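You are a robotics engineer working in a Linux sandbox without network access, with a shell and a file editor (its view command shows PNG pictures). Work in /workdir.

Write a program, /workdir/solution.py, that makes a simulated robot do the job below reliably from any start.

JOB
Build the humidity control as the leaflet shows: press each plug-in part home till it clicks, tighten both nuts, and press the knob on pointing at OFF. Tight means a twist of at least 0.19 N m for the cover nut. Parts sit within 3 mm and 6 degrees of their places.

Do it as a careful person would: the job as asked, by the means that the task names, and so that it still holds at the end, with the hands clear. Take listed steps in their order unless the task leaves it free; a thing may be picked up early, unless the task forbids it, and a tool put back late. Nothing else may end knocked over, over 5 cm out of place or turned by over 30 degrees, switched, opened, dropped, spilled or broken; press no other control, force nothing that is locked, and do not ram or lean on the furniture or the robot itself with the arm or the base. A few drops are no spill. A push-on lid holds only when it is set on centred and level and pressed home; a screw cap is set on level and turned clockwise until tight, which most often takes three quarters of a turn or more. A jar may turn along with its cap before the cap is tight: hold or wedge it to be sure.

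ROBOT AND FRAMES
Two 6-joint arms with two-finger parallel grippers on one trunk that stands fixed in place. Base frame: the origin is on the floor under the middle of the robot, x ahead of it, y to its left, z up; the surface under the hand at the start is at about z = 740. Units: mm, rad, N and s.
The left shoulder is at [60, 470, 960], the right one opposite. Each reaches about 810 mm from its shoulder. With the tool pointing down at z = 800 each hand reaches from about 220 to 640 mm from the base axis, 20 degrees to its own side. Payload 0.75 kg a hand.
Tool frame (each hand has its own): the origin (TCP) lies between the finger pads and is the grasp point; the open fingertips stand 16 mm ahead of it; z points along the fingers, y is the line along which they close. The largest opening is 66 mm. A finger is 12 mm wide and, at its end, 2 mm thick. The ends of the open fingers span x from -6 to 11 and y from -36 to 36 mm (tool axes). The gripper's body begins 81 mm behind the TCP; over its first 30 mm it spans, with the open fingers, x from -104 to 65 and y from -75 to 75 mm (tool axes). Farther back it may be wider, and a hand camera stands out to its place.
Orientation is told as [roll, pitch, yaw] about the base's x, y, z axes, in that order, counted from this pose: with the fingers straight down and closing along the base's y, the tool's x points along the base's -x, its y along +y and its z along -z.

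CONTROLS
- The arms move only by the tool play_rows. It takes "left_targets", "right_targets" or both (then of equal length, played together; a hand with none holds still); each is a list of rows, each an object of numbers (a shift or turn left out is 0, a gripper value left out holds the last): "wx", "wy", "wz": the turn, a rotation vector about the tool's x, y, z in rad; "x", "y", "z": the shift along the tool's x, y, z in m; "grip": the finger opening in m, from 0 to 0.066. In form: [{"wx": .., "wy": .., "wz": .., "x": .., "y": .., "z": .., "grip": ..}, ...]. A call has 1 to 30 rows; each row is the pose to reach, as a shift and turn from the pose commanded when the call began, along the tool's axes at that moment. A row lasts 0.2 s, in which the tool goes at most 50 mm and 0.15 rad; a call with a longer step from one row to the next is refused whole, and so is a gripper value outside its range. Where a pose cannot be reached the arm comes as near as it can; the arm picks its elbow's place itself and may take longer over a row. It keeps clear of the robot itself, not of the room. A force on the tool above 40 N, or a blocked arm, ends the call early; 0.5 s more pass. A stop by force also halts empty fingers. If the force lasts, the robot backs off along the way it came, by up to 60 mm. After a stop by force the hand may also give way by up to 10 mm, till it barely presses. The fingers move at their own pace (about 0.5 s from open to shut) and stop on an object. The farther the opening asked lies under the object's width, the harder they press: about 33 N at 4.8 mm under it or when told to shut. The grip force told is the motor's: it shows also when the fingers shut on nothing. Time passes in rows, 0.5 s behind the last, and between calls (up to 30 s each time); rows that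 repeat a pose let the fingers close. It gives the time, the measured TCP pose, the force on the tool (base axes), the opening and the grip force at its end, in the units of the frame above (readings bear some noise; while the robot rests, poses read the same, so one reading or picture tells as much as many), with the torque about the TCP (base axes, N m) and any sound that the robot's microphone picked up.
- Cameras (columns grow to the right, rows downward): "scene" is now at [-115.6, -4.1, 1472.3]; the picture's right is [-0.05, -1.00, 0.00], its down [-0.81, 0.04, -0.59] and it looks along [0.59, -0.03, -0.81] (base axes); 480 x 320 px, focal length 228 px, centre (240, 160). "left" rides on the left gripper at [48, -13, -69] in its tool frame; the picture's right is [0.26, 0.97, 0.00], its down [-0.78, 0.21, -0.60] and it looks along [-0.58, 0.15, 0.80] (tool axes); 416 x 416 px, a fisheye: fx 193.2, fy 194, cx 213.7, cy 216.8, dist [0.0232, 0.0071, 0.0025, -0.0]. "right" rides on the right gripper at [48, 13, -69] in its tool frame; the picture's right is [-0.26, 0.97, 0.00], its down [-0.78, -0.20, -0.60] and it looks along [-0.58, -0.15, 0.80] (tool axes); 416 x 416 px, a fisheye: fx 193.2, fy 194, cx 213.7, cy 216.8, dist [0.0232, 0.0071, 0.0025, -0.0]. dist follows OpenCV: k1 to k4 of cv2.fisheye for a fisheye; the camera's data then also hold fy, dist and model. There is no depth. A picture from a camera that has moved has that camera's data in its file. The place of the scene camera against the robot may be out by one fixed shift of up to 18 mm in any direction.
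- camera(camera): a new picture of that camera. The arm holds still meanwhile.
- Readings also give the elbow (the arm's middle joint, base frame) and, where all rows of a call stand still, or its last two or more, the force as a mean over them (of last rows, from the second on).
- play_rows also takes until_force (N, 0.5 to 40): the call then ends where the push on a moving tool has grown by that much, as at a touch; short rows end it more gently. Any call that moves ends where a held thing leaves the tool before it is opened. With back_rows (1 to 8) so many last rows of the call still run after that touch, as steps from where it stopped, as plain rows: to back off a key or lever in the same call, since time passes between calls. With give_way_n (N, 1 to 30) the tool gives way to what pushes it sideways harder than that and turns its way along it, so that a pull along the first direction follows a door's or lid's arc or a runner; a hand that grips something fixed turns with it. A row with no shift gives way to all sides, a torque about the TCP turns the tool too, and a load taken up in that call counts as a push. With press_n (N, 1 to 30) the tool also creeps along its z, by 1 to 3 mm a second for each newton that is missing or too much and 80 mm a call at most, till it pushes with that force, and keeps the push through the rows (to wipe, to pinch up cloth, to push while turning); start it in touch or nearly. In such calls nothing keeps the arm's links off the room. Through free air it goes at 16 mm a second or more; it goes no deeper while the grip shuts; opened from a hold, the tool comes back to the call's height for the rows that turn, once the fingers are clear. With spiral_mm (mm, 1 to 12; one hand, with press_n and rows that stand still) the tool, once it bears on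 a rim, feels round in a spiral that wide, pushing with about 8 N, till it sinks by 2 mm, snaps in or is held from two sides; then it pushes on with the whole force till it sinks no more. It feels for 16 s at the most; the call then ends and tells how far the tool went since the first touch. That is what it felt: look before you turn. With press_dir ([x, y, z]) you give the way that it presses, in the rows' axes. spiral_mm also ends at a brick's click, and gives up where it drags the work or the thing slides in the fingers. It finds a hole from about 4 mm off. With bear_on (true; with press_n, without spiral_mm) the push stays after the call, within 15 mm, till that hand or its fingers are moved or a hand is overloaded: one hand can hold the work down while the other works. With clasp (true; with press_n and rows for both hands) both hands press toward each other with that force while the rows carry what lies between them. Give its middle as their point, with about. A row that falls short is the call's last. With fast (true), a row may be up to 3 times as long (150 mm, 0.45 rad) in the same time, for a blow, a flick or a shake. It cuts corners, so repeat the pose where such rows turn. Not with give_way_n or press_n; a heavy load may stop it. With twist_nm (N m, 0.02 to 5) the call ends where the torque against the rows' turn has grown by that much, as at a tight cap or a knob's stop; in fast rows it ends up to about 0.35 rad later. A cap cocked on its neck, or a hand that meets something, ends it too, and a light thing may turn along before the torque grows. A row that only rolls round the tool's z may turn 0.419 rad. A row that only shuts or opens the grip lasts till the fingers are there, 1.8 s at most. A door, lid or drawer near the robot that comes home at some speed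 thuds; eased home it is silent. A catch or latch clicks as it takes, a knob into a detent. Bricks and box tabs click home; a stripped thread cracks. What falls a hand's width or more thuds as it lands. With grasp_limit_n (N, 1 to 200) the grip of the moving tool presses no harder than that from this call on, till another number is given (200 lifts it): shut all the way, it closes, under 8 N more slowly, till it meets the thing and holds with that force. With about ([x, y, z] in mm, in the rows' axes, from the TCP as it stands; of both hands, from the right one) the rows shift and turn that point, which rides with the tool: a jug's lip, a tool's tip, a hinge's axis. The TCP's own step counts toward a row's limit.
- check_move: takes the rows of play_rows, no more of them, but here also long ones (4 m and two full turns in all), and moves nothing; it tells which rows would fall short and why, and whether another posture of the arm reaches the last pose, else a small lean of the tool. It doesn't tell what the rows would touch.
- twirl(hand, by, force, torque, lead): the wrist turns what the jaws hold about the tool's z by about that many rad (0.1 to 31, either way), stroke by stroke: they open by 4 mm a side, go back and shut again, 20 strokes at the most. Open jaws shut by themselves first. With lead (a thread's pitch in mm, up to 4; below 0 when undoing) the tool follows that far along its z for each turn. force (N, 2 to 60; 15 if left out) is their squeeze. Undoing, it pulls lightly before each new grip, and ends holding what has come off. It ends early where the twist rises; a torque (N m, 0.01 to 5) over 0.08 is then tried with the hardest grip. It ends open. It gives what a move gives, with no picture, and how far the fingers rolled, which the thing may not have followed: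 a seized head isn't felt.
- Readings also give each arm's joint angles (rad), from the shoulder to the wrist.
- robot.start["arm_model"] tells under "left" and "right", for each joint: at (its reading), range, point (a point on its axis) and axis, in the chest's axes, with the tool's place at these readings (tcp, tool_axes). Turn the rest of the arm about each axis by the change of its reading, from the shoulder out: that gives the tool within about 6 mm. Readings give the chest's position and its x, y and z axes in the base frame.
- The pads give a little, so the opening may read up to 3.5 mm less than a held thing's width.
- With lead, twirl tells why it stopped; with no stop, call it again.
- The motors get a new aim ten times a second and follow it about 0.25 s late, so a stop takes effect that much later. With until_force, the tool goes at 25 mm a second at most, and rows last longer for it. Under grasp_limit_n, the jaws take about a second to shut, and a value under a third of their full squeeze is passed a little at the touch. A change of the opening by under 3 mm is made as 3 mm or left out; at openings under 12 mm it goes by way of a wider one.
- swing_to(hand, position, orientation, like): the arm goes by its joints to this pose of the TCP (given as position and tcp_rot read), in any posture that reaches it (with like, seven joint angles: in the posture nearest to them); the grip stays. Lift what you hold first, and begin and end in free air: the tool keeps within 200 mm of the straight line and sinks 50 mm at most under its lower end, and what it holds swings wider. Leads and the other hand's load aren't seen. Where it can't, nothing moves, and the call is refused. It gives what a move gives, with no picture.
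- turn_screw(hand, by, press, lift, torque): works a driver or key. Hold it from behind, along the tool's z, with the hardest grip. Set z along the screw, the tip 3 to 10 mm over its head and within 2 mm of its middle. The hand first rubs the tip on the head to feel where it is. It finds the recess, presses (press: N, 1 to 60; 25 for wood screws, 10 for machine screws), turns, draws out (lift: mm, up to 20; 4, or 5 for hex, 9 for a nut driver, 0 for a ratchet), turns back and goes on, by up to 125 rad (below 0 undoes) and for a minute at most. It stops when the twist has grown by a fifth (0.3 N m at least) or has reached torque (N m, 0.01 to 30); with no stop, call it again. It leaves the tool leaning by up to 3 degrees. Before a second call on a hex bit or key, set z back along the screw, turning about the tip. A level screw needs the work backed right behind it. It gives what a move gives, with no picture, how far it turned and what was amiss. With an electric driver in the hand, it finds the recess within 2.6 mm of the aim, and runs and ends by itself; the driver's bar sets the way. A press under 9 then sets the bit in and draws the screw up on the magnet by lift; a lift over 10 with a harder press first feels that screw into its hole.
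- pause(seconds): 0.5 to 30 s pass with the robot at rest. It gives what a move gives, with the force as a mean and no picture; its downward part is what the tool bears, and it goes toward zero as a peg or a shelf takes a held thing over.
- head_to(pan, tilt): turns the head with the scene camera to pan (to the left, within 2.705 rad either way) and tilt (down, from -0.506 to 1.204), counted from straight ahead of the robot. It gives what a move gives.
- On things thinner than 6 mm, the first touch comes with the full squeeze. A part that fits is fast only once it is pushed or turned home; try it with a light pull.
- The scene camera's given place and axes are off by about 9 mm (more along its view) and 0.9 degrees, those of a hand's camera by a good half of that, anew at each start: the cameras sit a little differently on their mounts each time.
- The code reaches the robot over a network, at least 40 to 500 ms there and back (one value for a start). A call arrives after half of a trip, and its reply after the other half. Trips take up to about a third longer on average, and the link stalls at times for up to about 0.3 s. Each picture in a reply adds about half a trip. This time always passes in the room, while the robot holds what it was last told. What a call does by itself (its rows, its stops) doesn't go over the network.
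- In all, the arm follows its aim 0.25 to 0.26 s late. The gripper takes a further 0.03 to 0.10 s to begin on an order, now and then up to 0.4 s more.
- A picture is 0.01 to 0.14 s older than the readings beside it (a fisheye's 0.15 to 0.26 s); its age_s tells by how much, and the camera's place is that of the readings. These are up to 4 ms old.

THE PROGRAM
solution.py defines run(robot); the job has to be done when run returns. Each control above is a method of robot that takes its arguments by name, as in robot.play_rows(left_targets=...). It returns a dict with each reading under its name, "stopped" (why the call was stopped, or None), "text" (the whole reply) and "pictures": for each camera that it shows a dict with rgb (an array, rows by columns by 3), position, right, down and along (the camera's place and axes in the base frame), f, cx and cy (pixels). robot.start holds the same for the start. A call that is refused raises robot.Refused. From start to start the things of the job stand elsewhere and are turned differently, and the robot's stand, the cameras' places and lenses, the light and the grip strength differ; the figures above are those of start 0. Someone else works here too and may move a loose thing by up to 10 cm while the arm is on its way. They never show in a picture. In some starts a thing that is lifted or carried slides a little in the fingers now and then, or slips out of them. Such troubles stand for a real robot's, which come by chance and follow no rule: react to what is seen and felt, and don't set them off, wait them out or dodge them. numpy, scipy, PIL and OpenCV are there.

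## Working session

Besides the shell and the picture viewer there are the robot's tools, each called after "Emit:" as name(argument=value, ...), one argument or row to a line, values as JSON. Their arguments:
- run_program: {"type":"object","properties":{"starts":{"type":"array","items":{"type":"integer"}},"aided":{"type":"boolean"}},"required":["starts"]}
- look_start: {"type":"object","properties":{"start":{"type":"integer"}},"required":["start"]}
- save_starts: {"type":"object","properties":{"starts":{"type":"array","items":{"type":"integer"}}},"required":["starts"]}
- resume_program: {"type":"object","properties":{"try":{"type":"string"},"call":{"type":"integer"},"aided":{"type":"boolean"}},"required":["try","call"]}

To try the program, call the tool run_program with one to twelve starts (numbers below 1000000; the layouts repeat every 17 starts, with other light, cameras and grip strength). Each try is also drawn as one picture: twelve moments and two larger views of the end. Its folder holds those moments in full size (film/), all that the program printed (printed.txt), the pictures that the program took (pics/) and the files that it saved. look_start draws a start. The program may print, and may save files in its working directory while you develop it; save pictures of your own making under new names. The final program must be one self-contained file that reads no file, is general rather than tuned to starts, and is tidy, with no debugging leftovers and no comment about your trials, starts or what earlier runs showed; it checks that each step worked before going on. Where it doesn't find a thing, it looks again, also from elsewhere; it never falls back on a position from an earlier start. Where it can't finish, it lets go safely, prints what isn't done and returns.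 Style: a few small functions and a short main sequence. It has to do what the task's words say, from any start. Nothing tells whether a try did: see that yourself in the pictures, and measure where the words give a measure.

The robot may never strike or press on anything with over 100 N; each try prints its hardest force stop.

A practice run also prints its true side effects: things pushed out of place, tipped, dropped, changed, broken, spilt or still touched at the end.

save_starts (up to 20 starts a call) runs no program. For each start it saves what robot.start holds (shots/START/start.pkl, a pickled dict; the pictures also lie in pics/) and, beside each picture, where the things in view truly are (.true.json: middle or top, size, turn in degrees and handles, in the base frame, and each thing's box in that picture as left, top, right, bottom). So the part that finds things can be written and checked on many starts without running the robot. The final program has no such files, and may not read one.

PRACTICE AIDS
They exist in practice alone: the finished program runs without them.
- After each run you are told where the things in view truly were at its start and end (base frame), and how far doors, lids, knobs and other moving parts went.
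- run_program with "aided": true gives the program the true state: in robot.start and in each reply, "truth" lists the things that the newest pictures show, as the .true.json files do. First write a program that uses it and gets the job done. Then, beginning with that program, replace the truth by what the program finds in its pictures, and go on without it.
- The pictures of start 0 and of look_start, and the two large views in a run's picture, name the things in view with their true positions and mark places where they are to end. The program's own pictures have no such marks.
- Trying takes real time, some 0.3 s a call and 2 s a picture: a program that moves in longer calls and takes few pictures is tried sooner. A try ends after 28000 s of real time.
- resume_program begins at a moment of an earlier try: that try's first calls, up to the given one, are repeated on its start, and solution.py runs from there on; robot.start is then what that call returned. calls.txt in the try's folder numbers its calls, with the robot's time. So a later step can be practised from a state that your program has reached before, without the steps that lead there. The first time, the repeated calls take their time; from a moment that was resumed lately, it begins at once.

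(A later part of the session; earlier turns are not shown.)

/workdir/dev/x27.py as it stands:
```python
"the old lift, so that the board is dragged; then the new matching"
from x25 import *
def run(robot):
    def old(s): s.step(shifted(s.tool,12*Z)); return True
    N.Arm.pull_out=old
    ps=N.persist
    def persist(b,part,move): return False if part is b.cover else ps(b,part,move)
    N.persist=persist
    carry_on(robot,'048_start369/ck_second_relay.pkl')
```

View /workdir/v/a.png

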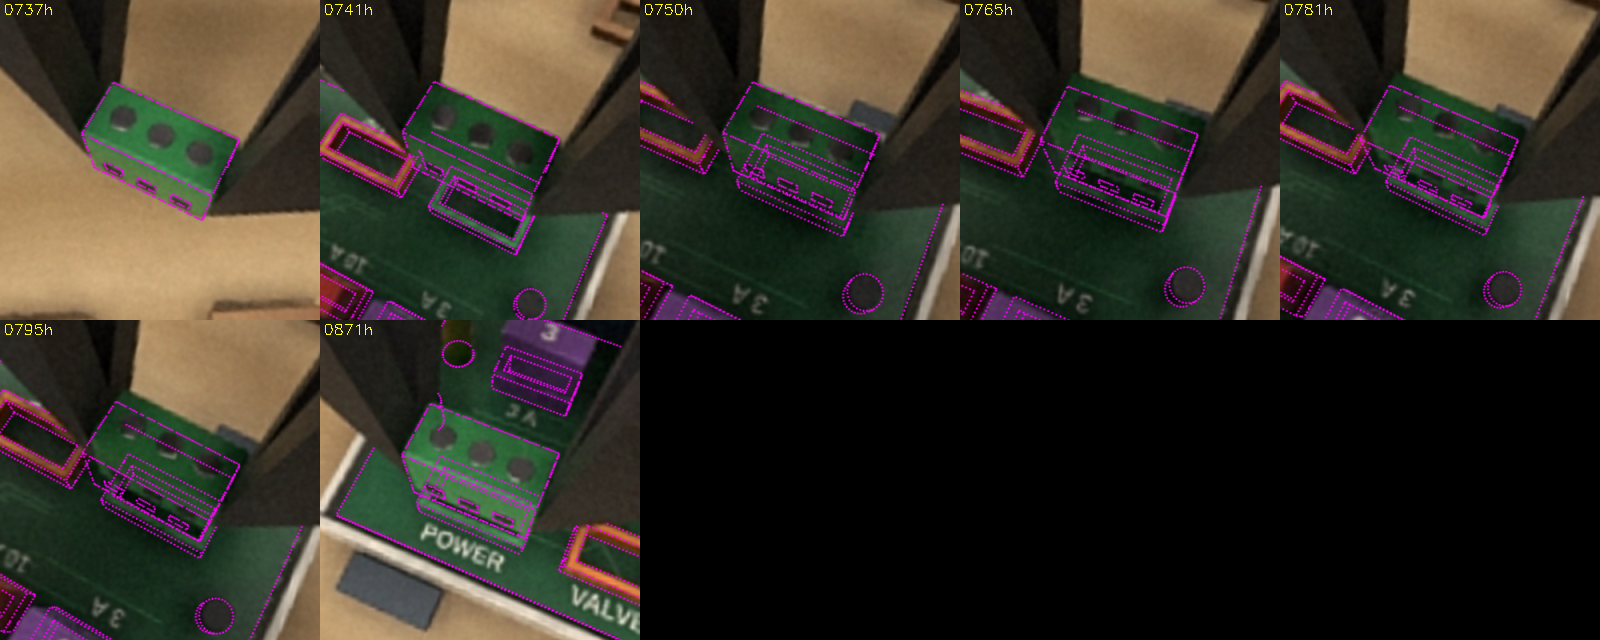

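```bash
cd /workdir && ls && wc -l src/*.py && cat solution.py && ls bak
```

```text
bak
dev
pics
runs
shots
solution.py
src
start0
truth_all.txt
v
   202 src/a_geometry.py
   108 src/b_models.py
   174 src/c_vision.py
   109 src/d_kinematics.py
   168 src/e_arm.py
   108 src/f_parts.py
   219 src/g_plan.py
   206 src/h_search.py
   274 src/i_bench.py
   286 src/j_moves.py
   138 src/k_job.py
  1992 total
import sys; sys.path.insert(0,'/workdir/dev')
from x27 import run
solution_047.py
src_w10a
src_w10b
src_w5
src_w7a
src_w8a
src_w9a
src_w9b
```

```bash
cd /workdir && cat src/j_moves.py
```

```text
# ---------------------------------------------------------------- taking a part and putting it down

def lifted(tool, height):
    """The tool's pose moved up in the plane between its fingers."""
    return shifted(tool, height * unit(Z - tool[:3, 1] * tool[2, 1]))


def take(bench, arm, part, grasp, opening):
    """Pick a part up, unless a close look shows that it lies otherwise than the grasp was meant for."""
    planned = part.pose
    bench.travel(arm, lifted(planned @ grasp, 32), opening)
    bench.confirm(part, bench.look(arm))
    if distance(part.pose, planned)[1] > 25:
        return
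    tool = part.pose @ grasp
    for height in (18, 9, 3):
        arm.step(lifted(tool, height))
    arm.settle(tool, 1.2, 5, 1.3)
    hold = part.squeezed(inverse(arm.tool) @ part.pose)
    arm.grip(0)
    if not opening - 26 < arm.opening < opening - 3 or arm.opening < 3:
        raise Setback(f"the fingers missed the {part.name}")
    arm.load, arm.width, arm.hold, arm.first_hold = part, arm.opening, hold, hold
    arm.heard, part.taken_from = "", part.pose
    if not part.is_in_pocket():
        arm.step(shifted(arm.tool, 12 * Z))
    elif not arm.pull_out():
        arm.load = None
        raise Setback(f"the {part.name} is caught in its pocket")
    arm.step(shifted(arm.tool, (LIFT - 12) * Z))
    bench.check_hold(arm)


def holding(arm, goal, height):
    """The tool's pose that has the load so high over a goal."""
    return shifted(goal, height * Z) @ inverse(arm.hold)


def height_over(arm, goal):
    return (arm.tool @ arm.hold)[2, 3] - goal[2, 3]


def bring(bench, arm, goal, heights):
    """Carry the load over the goal and down to the last of the heights, looking on the way."""
    bench.travel(arm, holding(arm, goal, heights[0]))
    for height in heights[1:]:
        bench.check_hold(arm)
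        arm.settle(holding(arm, goal, height), 1.2, 3, 2.5)
    arm.settle(holding(arm, goal, heights[-1]), 0.9, 3, 3)


def withdraw(arm, gap):
    arm.grip(arm.opening + gap + 1)
    arm.load, tool = None, arm.tool
    for height in (8, 20, 36):
        arm.step(lifted(tool, height), 6)


def put_down(bench, arm, place):
    part = arm.load
    bring(bench, arm, place, (25, 10, 4))
    arm.step(holding(arm, place, -2))
    part.pose = shifted(place, (apply(arm.tool @ arm.hold, part.middle) - apply(place, part.middle)) * (1, 1, 0))
    part.information = spread((3, 3, 0.2), (0.3, 0.3, 5))
    withdraw(arm, TAKE_GAP)
    bench.confirm(part, bench.look(arm))


def let_go(bench, arm):
    """Put the load down on a free spot, tilted as it is."""
    part, relief = arm.load, bench.relief()
    axes = about(Z, np.radians(np.arange(0, 360, 15))) @ (arm.tool @ arm.hold)[:3, :3]
    places = np.concatenate([part.resting(axes, x, y, 0) for x, y in relief.free_spots()])
    places = shifted(places, np.maximum(4 - arm.hand.lowest(places @ inverse(arm.hold)), 0)[:, None] * Z)
    tools = places @ inverse(arm.hold)
    crowding = arm.hand.crowding(relief, tools, arm.opening + TAKE_GAP)
    crowding += relief.crowding(apply(shifted(places, 4.2 * Z), part.skin))
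    put_down(bench, arm, places[np.argmin(posture_cost(arm, tools) + np.minimum(crowding, 100))])


def best_touch(bench, part, tracks, rolls):
    """A cost, an arm and the poses in which its shut fingertips follow the best of some tracks of points."""
    before, after, axes = bench.relief(), bench.relief(part), leaning(np.arange(0, 360, 5), np.arange(0, 61, 3), rolls)
    corners = np.array(list(itertools.product((-1.3, 8.7), (-1.3, 1.3), [FINGERTIP])))
    tips = corners[(axes[:, 2] @ corners.T).argmin(1)]
    tools, options = pose(-(axes @ tips[..., None])[..., 0], axes), [(np.inf, None, None)]
    for arm, track in itertools.product(bench.arms, tracks):
        paths = shifted(tools[:, None], track)
        costs = posture_cost(arm, paths, rise=30).max(1) + mistrust(part, paths[:, 0])
        costs += (track[-1] - track[0]) @ unit(part.centre - arm.shoulder) / 15
        for i in np.argsort(costs)[:min(np.isfinite(costs).sum(), 1200 // len(tracks))]:
            if np.isfinite(crowding := arm.hand.crowding(before, paths[i, 0], 0)):
                options.append((costs[i] + max(crowding, *arm.hand.crowding(after, paths[i], 0)), arm, paths[i]))
    return min(options, key=lambda option: option[0])


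def touch(bench, part, tracks, rolls):
    """Set the shut fingertips at the beginning of the best track; returns the arm and its poses along that."""
    _, arm, path = best_touch(bench, part, tracks, rolls)
    if arm is None:
        raise Setback(f"the {part.name} is out of reach")
    bench.travel(arm, shifted(path[0], 25 * Z), 0)
    bench.look(arm)
    arm.step(shifted(path[0], 10 * Z))
    arm.settle(path[0], 1, 4)
    arm.hold = pose(PINCH)
    return arm, path


def shoving_tracks(part, relief):
    """Tracks that begin low beside a part and push it along where it has room."""
    points = apply(part.pose, part.skin) - part.centre
    for way, length in itertools.product(about(Z, np.radians(np.arange(0, 360, 15)))[:, 0], (40, 70)):
        middles = part.centre + way * np.arange(0, length + 1, 10)[:, None]
        if -190 < middles[-1, 0] < 150 and relief.crowding(points + middles[:, None] + 3 * Z).max() < 2:
            yield middles + way * (np.min(points @ way) - 6) + Z * (points[:, 2].min() + 6)


def shove(bench, part):
    """Push a part that cannot be grasped toward an arm."""
    arm, path = touch(bench, part, list(shoving_tracks(part, bench.relief(part))), (-25, 0, 25, 155, 180, 205))
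    for tool in path[1:]:
        arm.step(tool)
    arm.step(shifted(path[-2], 20 * Z))
    before, part.pose = part.pose, None
    bench.find(part, shifted(before, path[-2, :3, 3] - path[0, :3, 3]))
    if distance(part.pose, before)[0] < 5:
        part.misses.append(path[0])
        raise Setback(f"the {part.name} did not move")


# ---------------------------------------------------------------- fitting a part

NUDGES = [np.zeros(3), np.zeros(3), *1.3 * about(Z, np.arange(5) * 0.8 * np.pi)[:, 0]]


def lower(bench, arm, goal):
    """Thread the circuit board or the cover over the studs and down onto its seat."""
    part, top = arm.load, arm.load.rise
    bring(bench, arm, goal, (top + 4, top - 2))
    for height in np.linspace(top - 9, 1, 9):
        if height > 25:
            bench.check_hold(arm)
        arm.settle(holding(arm, goal, height), 1.1, 3, 3)
        if height_over(arm, goal) > height + 5:
            arm.seek(3)
    arm.push(3)
    if height_over(arm, goal) > 3:
        arm.seek(3)
    arm.push(0)
    if height_over(arm, goal) > 3:
        raise Setback(f"the {part.name} did not go down")
    part.pose, part.fitted, part.information = goal, True, spread(1, 0.5)
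    withdraw(arm, RELEASE_GAP + 3)


def is_astray(arm, goal):
    miss = difference(arm.tool @ arm.hold, goal)
    return np.hypot(*miss[:2]) > 3.5 or np.linalg.norm(miss[3:]) > 0.12


def landings(bench, arm, goal, depth):
    """Set the load lightly on a socket or a pin of that depth; when asked again, a little to another side."""
    bring(bench, arm, goal, depth + np.array([26, 12]))
    strays = 0
    for nudge in NUDGES:
        arm.settle(holding(arm, shifted(goal, nudge), depth + 5.5), 1, 3, 2)
        bench.check_hold(arm)
        arm.settle(holding(arm, shifted(goal, nudge), depth + 2.5), 0.6, 4, 2.5)
        if not is_astray(arm, goal):
            arm.push(3, holding(arm, shifted(goal, nudge), depth))
            arm.push(3)
        if is_astray(arm, goal):
            strays += 1
        else:
            yield
        arm.push(0)
        arm.step(shifted(arm.tool, (depth + 4 - height_over(arm, goal)) * Z))
        if strays > 2:
            break
    raise Setback(f"the {arm.load.name} did not go in")


def press(arm, rim=np.inf):
    """Push harder and harder till there is a click, or the tool slides away or stands firm above the level of a rim.
    Returns the highest force."""
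    start, extra, highest = arm.tool, -3, 0
    try:
        for force in (12, 20, 28, 35):
            went = difference(arm.tool, start)
            on_rim = force > 20 and went[2] > -0.5 and arm.tool[2, 3] > rim
            if "snap" in arm.heard or np.hypot(*went[:2]) > 3.5 or on_rim:
                break
            arm.push(force + extra)
            extra, highest = np.clip(extra + force - arm.force[2], -9, 6), max(highest, arm.force[2])
    except Setback:
        arm.resume()
    arm.push(0)
    return highest


def press_home(bench, arm, goal):
    """Press the load in till it clicks. An arm at full stretch is too weak, and leaves that to shut fingertips."""
    part = arm.load
    depth = SHAFT_DEPTH if part.round else FOOT - 0.4
    for attempt, _ in enumerate(landings(bench, arm, goal, depth)):
        stretched = arm.joints[1] > HIGHEST[1] - 0.1
        force = press(arm, np.inf if stretched or attempt > 2 else holding(arm, goal, depth - 2.1)[2, 3])
        entered = height_over(arm, goal) < depth - 1.2 and not is_astray(arm, goal)
        if "snap" in arm.heard or stretched and force < 29 and entered:
            break
    part.pose, part.fitted = goal, "snap" in arm.heard
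    withdraw(arm, RELEASE_GAP)
    if not part.fitted:
        arm, path = touch(bench, part, [apply(goal, [Z * (part.size[2] + 1)])], (0, 180))
        arm.heard = ""
        press(arm)
        part.fitted = "snap" in arm.heard
        arm.step(shifted(path[0], 25 * Z))
    if not part.fitted:
        raise Setback(f"the {part.name} did not click")


def set_on(bench, arm, goal):
    """Slide a nut down its stud to where the thread begins."""
    nut, start = arm.load, shifted(goal, THREAD * Z)
    for _ in landings(bench, arm, start, STUD_TOP - start[2, 3]):
        arm.push(4)
        if height_over(arm, start) < 3 and not is_astray(arm, start):
            break
    arm.push(0)
    nut.pose, nut.fitted, nut.information = goal, True, spread((0.3, 0.3, 3), 0.3)
    withdraw(arm, RELEASE_GAP + 3)


def best_stroke(bench, nut):
    """The arm, and its tool poses round the nut, that make the easiest long clockwise stroke."""
    ways, relief, options = grasps([(Y, None, Z * 8.5, 0)], np.arange(-45, 46, 5))[0], bench.relief(nut), []
    tools = nut.pose @ pose(axes=about(-Z, np.radians(np.arange(0, 660, 6)))) @ ways[:, None]
    for arm, arc in itertools.product(bench.arms, tools):
        jumps = np.abs(np.diff(arm.model.joints(arc), axis=0)).max(1) > 0.3
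        costs = posture_cost(arm, arc, rise=25) + np.r_[np.where(jumps, np.inf, 0), 0]
        costs[costs < 5] += arm.hand.crowding(relief, arc[costs < 5], STROKE_OPENING)
        costs += 1 + 0.2 * bench.is_parked(arm)
        options += [(costs[first:first + count].mean() / count, arm, arc[first:first + count])
                    for first in range(60) for count in (10, 16, 22, 28, 37, 46)]
    return min(options, key=lambda option: option[0])[1:]


def stroke(arm, path, **options):
    """Grip the nut, turn it along a path of joint angles and let go; returns whether it met the full twist."""
    arm.grip(0)
    if not 19 < arm.opening < 27:
        raise Setback("the fingers missed the nut")
    start = arm.aim.copy()
    start[1] = arm.joints[1] + arm.leads(arm.joints)[1, 1] + 0.004  # the shoulder bears down, so the nut is not lifted
    with contextlib.suppress(Setback):
        arm.play(np.minimum(start + path[1:] - path[0], HIGHEST - 0.002), twist_nm=TIGHT, **options)
    stopped, twist = arm.reply["stopped"], arm.reply[arm.name + "_wrist_torque"][2]
    arm.grip(STROKE_OPENING)
    if stopped:
        arm.resume()
    return "torque" in (stopped or "") or twist > TIGHT + WRIST_FRICTION


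def tighten(bench, nut):
    """Turn a nut clockwise, stroke by stroke, till a fresh grip meets the full twist at once."""
    arm, arc = best_stroke(bench, nut)
    bench.travel(arm, lifted(arc[0], 25), STROKE_OPENING)
    bench.confirm(nut, bench.look(arm))
    arm.step(lifted(arc[0], 8))
    arm.step(arc[0])
    path, lead, firm = arm.joints_for(arc), arm.leads(arm.joints).mean(0), False
    for _ in range(14 * 60 // len(arc)):
        if not arm.settle(arc[0], 1.4, 3):
            continue
        was_firm = firm
        firm = stroke(arm, path[:10]) if was_firm else stroke(arm, path[::3], fast=True)
        if firm and was_firm:
            return withdraw(arm, 2)
        reached = np.linalg.norm(path - arm.joints, axis=1).argmin()
        arm.play(path[:max(reached, 1):3][::-1] + lead, fast=True)
        lead = lead + 0.7 * (path[0] - arm.joints)
    raise Setback(f"the {nut.name} did not get tight")
```

```bash
cd /workdir && cat src/k_job.py
```

```text
# ---------------------------------------------------------------- the job

def recover(bench):
    """Get the hands clear after a setback, with the load if there still is one and it has not clicked in."""
    for arm in bench.arms:
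        if arm.load:
            arm.load.pose, arm.load.fitted = arm.tool @ arm.hold, "snap" in arm.heard
            if arm.load.fitted or arm.opening < (arm.width - 2.5 if arm.load.small else 3):
                arm.load = None
        if not bench.is_parked(arm):
            with contextlib.suppress(Setback):
                arm.resume()
                if arm.load is None:
                    arm.grip(arm.opening + 6)
                for _ in range(2):
                    if bench.outline(arm, arm.tool)[:, 2].min() < SAFE_LEVEL:
                        arm.step(shifted(arm.tool, 15 * Z))
            with contextlib.suppress(Setback):
                if arm.load:
                    bench.check_hold(arm)


def persist(bench, part, move):
    """Repeat a move till it returns True; a part that got away is looked for anew. Returns whether that worked."""
    setbacks, last = 0, None
    for _ in range(40):
        try:
            if part.pose is None:
                bench.find(part, last)
            if move(bench, part):
                return True
        except Setback as setback:
            print(f"{part.name}: {setback}")
            recover(bench)
            setbacks, last = setbacks + 1, last if part.pose is None else part.pose
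            if not part.fitted and bench.holder(part) is None:
                part.pose = None
            if setbacks > 9:
                break
    return False


def move_toward(bench, part, goals, arrive):
    """Make the next move that brings a part to one of the goals."""
    step = plan(bench.arms, part, bench.relief(part), goals)
    if step is None:
        return let_go(bench, bench.holder(part)) if bench.holder(part) else shove(bench, part)
    arm, grasp, opening, place, final = step
    tool = (place if arm.load else part.pose) @ grasp
    try:
        if arm.load:
            (arrive if final else put_down)(bench, arm, place)
        else:
            take(bench, arm, part, grasp, opening)
    except Setback:
        part.misses.append(tool)
        raise


def make_reachable(bench, part):
    """Move a small part aside if it could not be taken once the parts before it are fitted."""
    earlier = bench.parts[1:bench.parts.index(part)]
    fitted = [(other.shape, other.seat) for other in earlier]
    later_on = Relief(bench.things(part, *earlier) + fitted + [(WALLS, np.eye(4))])
    if bench.holder(part) is None and plan(bench.arms, part, later_on, part.seat @ part.twins):
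        return True
    move_toward(bench, part, resting_places(part, bench.relief(part))[0], put_down)


def fit_plug_in(bench, part):
    if not part.fitted:
        move_toward(bench, part, part.seat @ part.twins, press_home)
    return part.fitted


def fit_knob(bench, knob):
    """The knob goes on from an upright pose alone, in which its pointer has been seen well."""
    if knob.fitted or (knob.taken_from if bench.holder(knob) else knob.pose)[2, 2] > 0.9:
        return fit_plug_in(bench, knob)
    places = resting_places(knob, bench.relief(knob))[0]
    move_toward(bench, knob, places[places[:, 2, 2] > 0.9], put_down)


def fit_large(bench, part):
    if bench.holder(part) or not part.is_seated():
        return move_toward(bench, part, part.seat @ part.twins, lower)
    if not verify(bench, part):
        raise Setback(f"the {part.name} does not sit at its place")
    return True


def fit_nut(bench, nut):
    on_stud = np.hypot(*(nut.centre - nut.seat[:3, 3])[:2]) < 7 and nut.centre[2] < STUD_TOP + 3.5
    if bench.holder(nut) or not on_stud:
        return move_toward(bench, nut, nut.seat @ nut.twins, set_on)
    nut.pose, nut.fitted = nut.seat, True
    tighten(bench, nut)
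    return True


def verify(bench, part):
    """Look from two sides whether a part sits at its seat."""
    part.fitted = False
    views = bench.views_of(part.centre, 2)
    if bench.refit(part, views, spread(2, (0.3, 0.3, 5) if part.small else 2)) > 0.45 and part.is_seated():
        part.pose, part.fitted = part.seat, True
    return part.fitted


def finish(bench):
    """Put down what is still held, and draw both arms back."""
    for arm in bench.arms:
        for _ in range(3):
            try:
                if arm.load:
                    let_go(bench, arm)
                bench.park(arm)
                break
            except Setback:
                recover(bench)


def run(robot):
    bench = Bench(robot)
    steps = [(bench.pcb, fit_large), *[(part, fit_plug_in) for part in bench.plug_ins], (bench.cover, fit_large),
             *[(nut, fit_nut) for nut in bench.nuts], (bench.knob, fit_knob)]
    for part, _ in steps:
        if part.small:
            persist(bench, part, make_reachable)
    while steps and persist(bench, *steps[0]):
        print(f"{steps.pop(0)[0].name}: done")
    with contextlib.suppress(Setback):
        if not steps and not verify(bench, bench.knob):
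            print("The knob is on, but it may not point at OFF.")
    finish(bench)
    print("Not done: " + ", ".join(part.name for part, _ in steps) if steps else "The humidity control is built.")
```

```bash
cd /workdir && cat src/i_bench.py
```

```text
# ---------------------------------------------------------------- what is known of the work, and looking at it

PARKED = np.array([0, -0.57, 2.26, 0, 1.45, 0])
SURVEY = [(-100, 60, 0.3, 0.3), (-110, 200, -0.3, 0), (-110, 350, 0, 0.4), (-100, 330, 0.6, -0.2), (80, 360, 0.3, 0.3),
          (80, 150, 0.3, 0.2), (-60, 160, 0.2, -0.4)]  # where each hand looks, and its lean forward and inward


def find_kit(picture):
    """The kit board's rough pose in the robot's frame, from the head's picture."""
    view, step, level = View(picture), 5, 752
    x, y = np.mgrid[200:900:step, -750:750:step]
    rgb = view.colours(view.project(np.stack([x, y, np.full(x.shape, level)], -1)))
    warmth = (rgb[..., 0] - rgb[..., 2]) / (rgb.max(-1) + 10)
    wood = np.clip((warmth - 0.18) * 10, -1, 1) * (rgb.max(-1) > 70)
    u, v = np.mgrid[-230:231:step, -440:441:step]
    found = []
    for yaw in np.radians(np.arange(-12, 13, 2)):
        outside = np.maximum(np.abs(u * np.cos(yaw) + v * np.sin(yaw)) - BOARD_SIZE[0] / 2,
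                             np.abs(v * np.cos(yaw) - u * np.sin(yaw)) - BOARD_SIZE[1] / 2)
        rim = np.float32(-np.clip(outside / step, -1, 1) * np.clip(6 - np.abs(outside) / step, 0, 1))
        scores = cv2.filter2D(wood, -1, rim, borderType=cv2.BORDER_CONSTANT)
        found.append((scores.max(), x.flat[scores.argmax()], y.flat[scores.argmax()], yaw))
    _, x, y, yaw = max(found)
    return pose((x, y, level), turn(Z * yaw))


def in_frame(axes, information):
    both = np.kron(np.eye(2), axes)
    return both @ information @ both.T


class Bench:
    """The arms, the parts and what has been seen of them."""

    def __init__(self, robot):
        kit = find_kit(robot.start["pictures"]["scene"])
        self.robot, self.arms = robot, [Arm(robot, name, kit) for name in ("left", "right")]
        self.pcb, self.plug_ins, self.cover, self.nuts, self.knob = all_parts()
        self.case = Part("case", case_shape(), WHITE, (None, None, None), [(0, 0, 0)], 1, np.eye(4))
        self.case.pose, self.case.fitted, self.pcb.pose = pose(CASE_PLACE), True, pose(STAND_PLACE)
        self.pcb.information = spread(2, 1)
        self.parts = [self.case, self.pcb, *self.plug_ins, self.cover, *self.nuts, self.knob]
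        for arm in self.arms:
            self.place_view(arm, robot.start["pictures"][arm.name], fingers=True)
            with contextlib.suppress(Setback):
                arm.resume()

    def things(self, *without):
        """(shape, pose) pairs of the kit board, the table and the parts that lie about or are fitted."""
        without += tuple(arm.load for arm in self.arms)
        return [(KIT, np.eye(4)), (TABLE, np.eye(4))] + [
            (part.shape, part.pose) for part in self.parts if part.pose is not None and part not in without]

    def holder(self, part):
        return next((arm for arm in self.arms if arm.load is part), None)

    def relief(self, *without):
        return Relief(self.things(*without) + [(WALLS, np.eye(4))])

    def look(self, arm, fingers=False):
        return self.place_view(arm, self.robot.camera(camera=arm.name)["pictures"][arm.name], fingers)

    def place_view(self, arm, picture, fingers):
        """Work out from where a hand's picture was taken, and so where that hand truly is."""
        view = View(picture)
        arm.refine(view.camera @ inverse(arm.seat), 0.01)
        wedges, knuckles = finger_solids(arm.opening)
        if fingers:
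            view.camera, view.riders = arm.model.mount, [(Shape(knuckles, 50), inverse(arm.model.mount))]
            fit = locate(view, [(Shape(wedges), np.eye(4))], [], spread(4, 0.4), 24, 6)
            if fit.score > 0.45:
                arm.model.learn(np.full(6, np.nan), view.camera, fit.information)
        view.riders = [(Shape(wedges + knuckles, 50), inverse(arm.model.mount))]
        if arm.load:
            view.riders.append((arm.load.shape, inverse(arm.model.mount) @ arm.hold))
        fit, _ = self.match(arm, view, pushed=False)
        if fit.score < 0.55 and fit.count > 150:
            other_view = copy.copy(view)
            other, push = self.match(arm, other_view, pushed=True)
            if other.score > max(fit.score + 0.1, 0.52) and other.count > 150 and np.hypot(*push[:2]) > 2.5:
                fit, view = other, other_view
                for each in self.arms:
                    each.model.follow(push)
        view.placed = fit.score > 0.45 and fit.count > 150
        if view.placed and not (arm.load and not arm.load.small):
            arm.model.learn(arm.joints, view.camera, fit.information)
        arm.drift = view.camera @ inverse(arm.model.tool(arm.joints) @ arm.model.mount)
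        return view

    def match(self, arm, view, pushed):
        """Place a view by the kit board and the large parts fixed on it; returns the fit, and the board's slide."""
        expected, covariance = arm.model.expect(arm.joints, pushed)
        if arm.load and not arm.load.small:
            covariance = covariance + np.linalg.inv(spread(0.8, 0.2))
        marks = [part for part in (self.case, self.pcb, self.cover)
                 if part.pose is not None and part is not arm.load and (part.fitted or part is self.pcb)]
        kit, *others = self.things(*marks)
        mm, rad = np.sqrt(np.diag(covariance)).reshape(2, 3).max(1)
        view.camera, reach = expected, float(np.clip(500 * (mm / max(expected[2, 3], 80) + rad), 5, 32))
        group = [kit] + [(part.shape, part.pose) for part in marks]
        fit = locate(view, group, others, np.linalg.inv(covariance), reach, 1 + int(reach) // 3)
        return fit, difference(view.camera @ inverse(expected), np.eye(4))

    def refit(self, part, views, prior, reach=6):
        """Sharpen a part's pose from views; returns how well its edges were seen there."""
        spacing = 1.5 if part.small else 2.5
        fit = Fit(views, [(part.shape, part.pose)], self.things(part), prior, reach, part.centre, spacing)
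        if fit.score > 0.45:
            part.pose = pointing(part, fit.pose, views) if part is self.knob else fit.pose
            part.information = fit.information + prior
        return fit.score

    def confirm(self, part, view):
        """Sharpen a part's pose from a close view, which may also show that it lies the other way round."""
        prior = np.linalg.inv(np.linalg.inv(part.information) + np.linalg.inv(spread((2, 2, 0.2), (0.3, 0.3, 3))))
        other = None
        if part.small and not part.fitted and part is not self.knob:
            other = Fit([view], [(part.shape, part.flipped(part.pose))], self.things(part), prior, 12, part.centre, 1.5)
        score = self.refit(part, [view], prior, 12)
        if other and other.score > max(score + 0.06, 0.55):
            part.pose = other.pose
        elif score < 0.45:
            part.fitted = False
            raise Setback(f"the {part.name} is not where it was")

    def fit_hold(self, arm, view, hold, mm, degrees):
        prior = in_frame(arm.tool[:3, :3], spread((mm, 0.5, mm), (1, degrees, 1)))
        group = [(arm.load.shape, arm.tool @ hold)]
        return Fit([view], group, self.things(), prior, 4 * degrees, apply(arm.tool, PINCH), 2)

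    def check_hold(self, arm):
        """Look how the hand holds its load, which may have slid or swung in the fingers."""
        part, before = arm.load, arm.hold
        if arm.opening < (arm.width - 2.5 if part.small else 3):
            arm.load, part.pose = None, arm.tool @ arm.hold
            raise Setback(f"the {part.name} slipped out")
        view = self.look(arm)
        view.riders.pop()
        firm, fit = self.fit_hold(arm, view, arm.first_hold, 0.6, 1.5), self.fit_hold(arm, view, arm.first_hold, 3, 6)
        if max(firm.score, fit.score) < (0.4 if part.small else 0.55):
            holds = [twisted(before @ pose(-slide * Z), np.radians([0, 0, 0, 0, swing, 0]), PINCH)
                     for swing in range(-70, 71, 10) for slide in np.arange(0, part.size[2] - 12, 12)]
            swung = max((self.fit_hold(arm, view, hold, 3, 6) for hold in holds), key=lambda option: option.score)
            fit = swung if swung.score > 0.55 else fit
        fit = fit if fit.score > firm.score + 0.1 else firm
        if fit.score > 0.4:
            arm.hold = inverse(arm.tool) @ (pointing(part, fit.pose, [view]) if part is self.knob else fit.pose)
            arm.first_hold, arm.width = arm.first_hold if fit is firm else arm.hold, arm.opening
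        part.pose = arm.tool @ arm.hold
        mm, degrees = distance(arm.hold, before)
        if mm > 6 or degrees > 8 or (fit.score < 0.4 and not part.small):
            raise Setback(f"the {part.name} slid in the fingers")

    # -------- going places

    def outline(self, arm, tools):
        """The outermost points of the hand and its load."""
        load = [apply(arm.hold, arm.load.shape.corners)] if arm.load else []
        return apply(tools, np.vstack([arm.hand.hull] + load))

    def ascent(self, arm, tool, level):
        """Joint angles from a pose straight up till all of the hand is over that level, or as far as it reaches."""
        rise = max(level - self.outline(arm, tool)[:, 2].min(), 0)
        joints = arm.joints_for(shifted(tool, np.linspace(0, rise, 2 + int(rise / 25))[:, None] * Z))
        return list(joints[np.cumprod(np.r_[True, slack(joints[1:]) > -0.1]) > 0].clip(LOWEST - 0.1, HIGHEST))

    def crossing(self, arm, start, end):
        """Joint angles between two postures, with the arm raised and drawn in as far as it takes to clear the work."""
        joints = np.array([start] + arm.between(start, end, 30))
        for _ in range(60):
            outline = self.outline(arm, arm.model.tool(joints))
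            joints[:, 1] -= 0.02 * (outline[..., 2].min(1) < SAFE_LEVEL - 10)
            joints[:, 2] += 0.02 * ((outline[..., 0] - 0.2 * outline[..., 2]).max(1) > LEAFLET_FROM - 25)
        return list(joints)

    def travel(self, arm, tool, grip=None):
        """Go up, across and down to a pose; the fingers take the new opening on the way."""
        for other in self.arms:
            if other is not arm:
                self.park(other)
        if arm.load and not arm.load.small:
            relief = self.relief()
            start = shifted(arm.tool, relief.headroom(arm.load, arm.tool @ arm.hold) * Z)
            arm.settle(start, 2, 2, 3)
            route = level_crossing(arm, arm.load, arm.hold, start @ arm.hold, tool @ arm.hold, relief)
            if route is None:
                raise Setback(f"no way was found to carry the {arm.load.name}")
            for stretch in np.array_split(route, 5):
                arm.sweep(stretch, 18)
                self.check_hold(arm)
        else:
            up, down = self.ascent(arm, arm.tool, SAFE_LEVEL), self.ascent(arm, tool, SAFE_LEVEL)[::-1]
            if distance(arm.model.tool(up[-1]), arm.tool)[0] > 3:
                arm.sweep(up[1:], 25)
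            arm.sweep(self.crossing(arm, up[-1], down[0]) + down[1:-1], 36, grip)
        arm.drift = np.eye(4)
        arm.step(tool, 15)

    def is_parked(self, arm):
        return np.abs(arm.joints - PARKED).max() < 0.1

    def park(self, arm):
        if not self.is_parked(arm):
            up = self.ascent(arm, arm.tool, SAFE_LEVEL + 30)
            arm.sweep(up[1:] + self.crossing(arm, up[-1], PARKED))

    def viewpoint(self, arm, target, along, apart):
        """A cost and a tool pose from which the camera sees the target from about this direction and distance."""
        axes = leaning(np.arange(0, 360, 15), (0, 10, 20, 30, 40, 50))
        tools = pose(target - axes @ (arm.seat[:3, 3] + Z * apart), axes)
        costs = posture_cost(arm, tools, SAFE_LEVEL - 15) + 20 * (1 - axes[:, :, 2] @ unit(np.array(along)))
        costs += 0.2 * np.abs(arm.model.joints(tools) - arm.joints).max(1)
        costs[apply(tools, arm.hand.hull)[..., 0].max(1) > LEAFLET_FROM - 15] = np.inf
        return costs.min(), tools[costs.argmin()]

    def survey(self):
        """Views of the whole kit board, from which the arms also learn how they differ from their readings."""
        views = []
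        for arm in self.arms:
            side = -arm.sign
            for k, (x, y, forward_lean, inward_lean) in enumerate(SURVEY):
                _, tool = self.viewpoint(arm, np.array([x, side * y, 0]), (forward_lean, -side * inward_lean, -1), 240)
                self.travel(arm, tool, (66, 40, 66, 20)[k % 4])
                views.append(self.look(arm, fingers=k < 4))
        return [view for view in views if view.placed]

    # -------- finding parts

    def recognise(self, parts, views, last=None):
        """Give each of the parts the pose in which the views show it, if they do."""
        novelties = [Novelty(view, self.things(*parts)) for view in views]
        for part in parts:
            fits, part.pose = detect(part, novelties, self.things(part), last) if views else [], None
            if fits and fits[0].score > 0.5 and fits[0].merit > 0.65:
                part.pose, part.information = fits[0].pose, fits[0].information
            for novelty in novelties:
                novelty.maps.clear()
                if part.pose is not None:
                    novelty.claim(part)

    def find_all(self):
        """Survey the kit board and find every part that is not fitted."""
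        views = self.survey()
        loose = [part for part in (self.knob, *self.plug_ins, *self.nuts) if not part.fitted]
        for part in loose:
            part.pose = None
        if self.pcb.pose is not None and not self.pcb.fitted:
            self.refit(self.pcb, views, spread((2, 2, 0.1), (0.05, 0.05, 1)))
        for part in (self.pcb, self.cover):
            if part.pose is None:
                self.recognise([part], views)
        self.recognise(loose, views)

    def views_of(self, place, count):
        """Pictures of a place from different sides."""
        views = []
        for side in (0.45 * X, -0.25 * X + 0.45 * Y, -0.25 * X - 0.45 * Y)[:count]:
            options = [(*self.viewpoint(arm, place, side - Z, 215), arm) for arm in self.arms]
            _, tool, arm = min(options, key=lambda option: option[0] + 3 * self.is_parked(option[2]))
            self.travel(arm, tool, 66)
            views.append(self.look(arm))
        return [view for view in views if view.placed]

    def find(self, part, last):
        """Look for a part round its last pose, and then everywhere."""
        if last is not None:
            place = apply(last, part.middle).clip((-220, -450, 0), (150, 450, 60))
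            self.recognise([part], self.views_of(place, 3), last)
        if part.pose is None:
            self.find_all()
        if part.pose is None:
            raise Setback(f"the {part.name} is nowhere to be seen")
```

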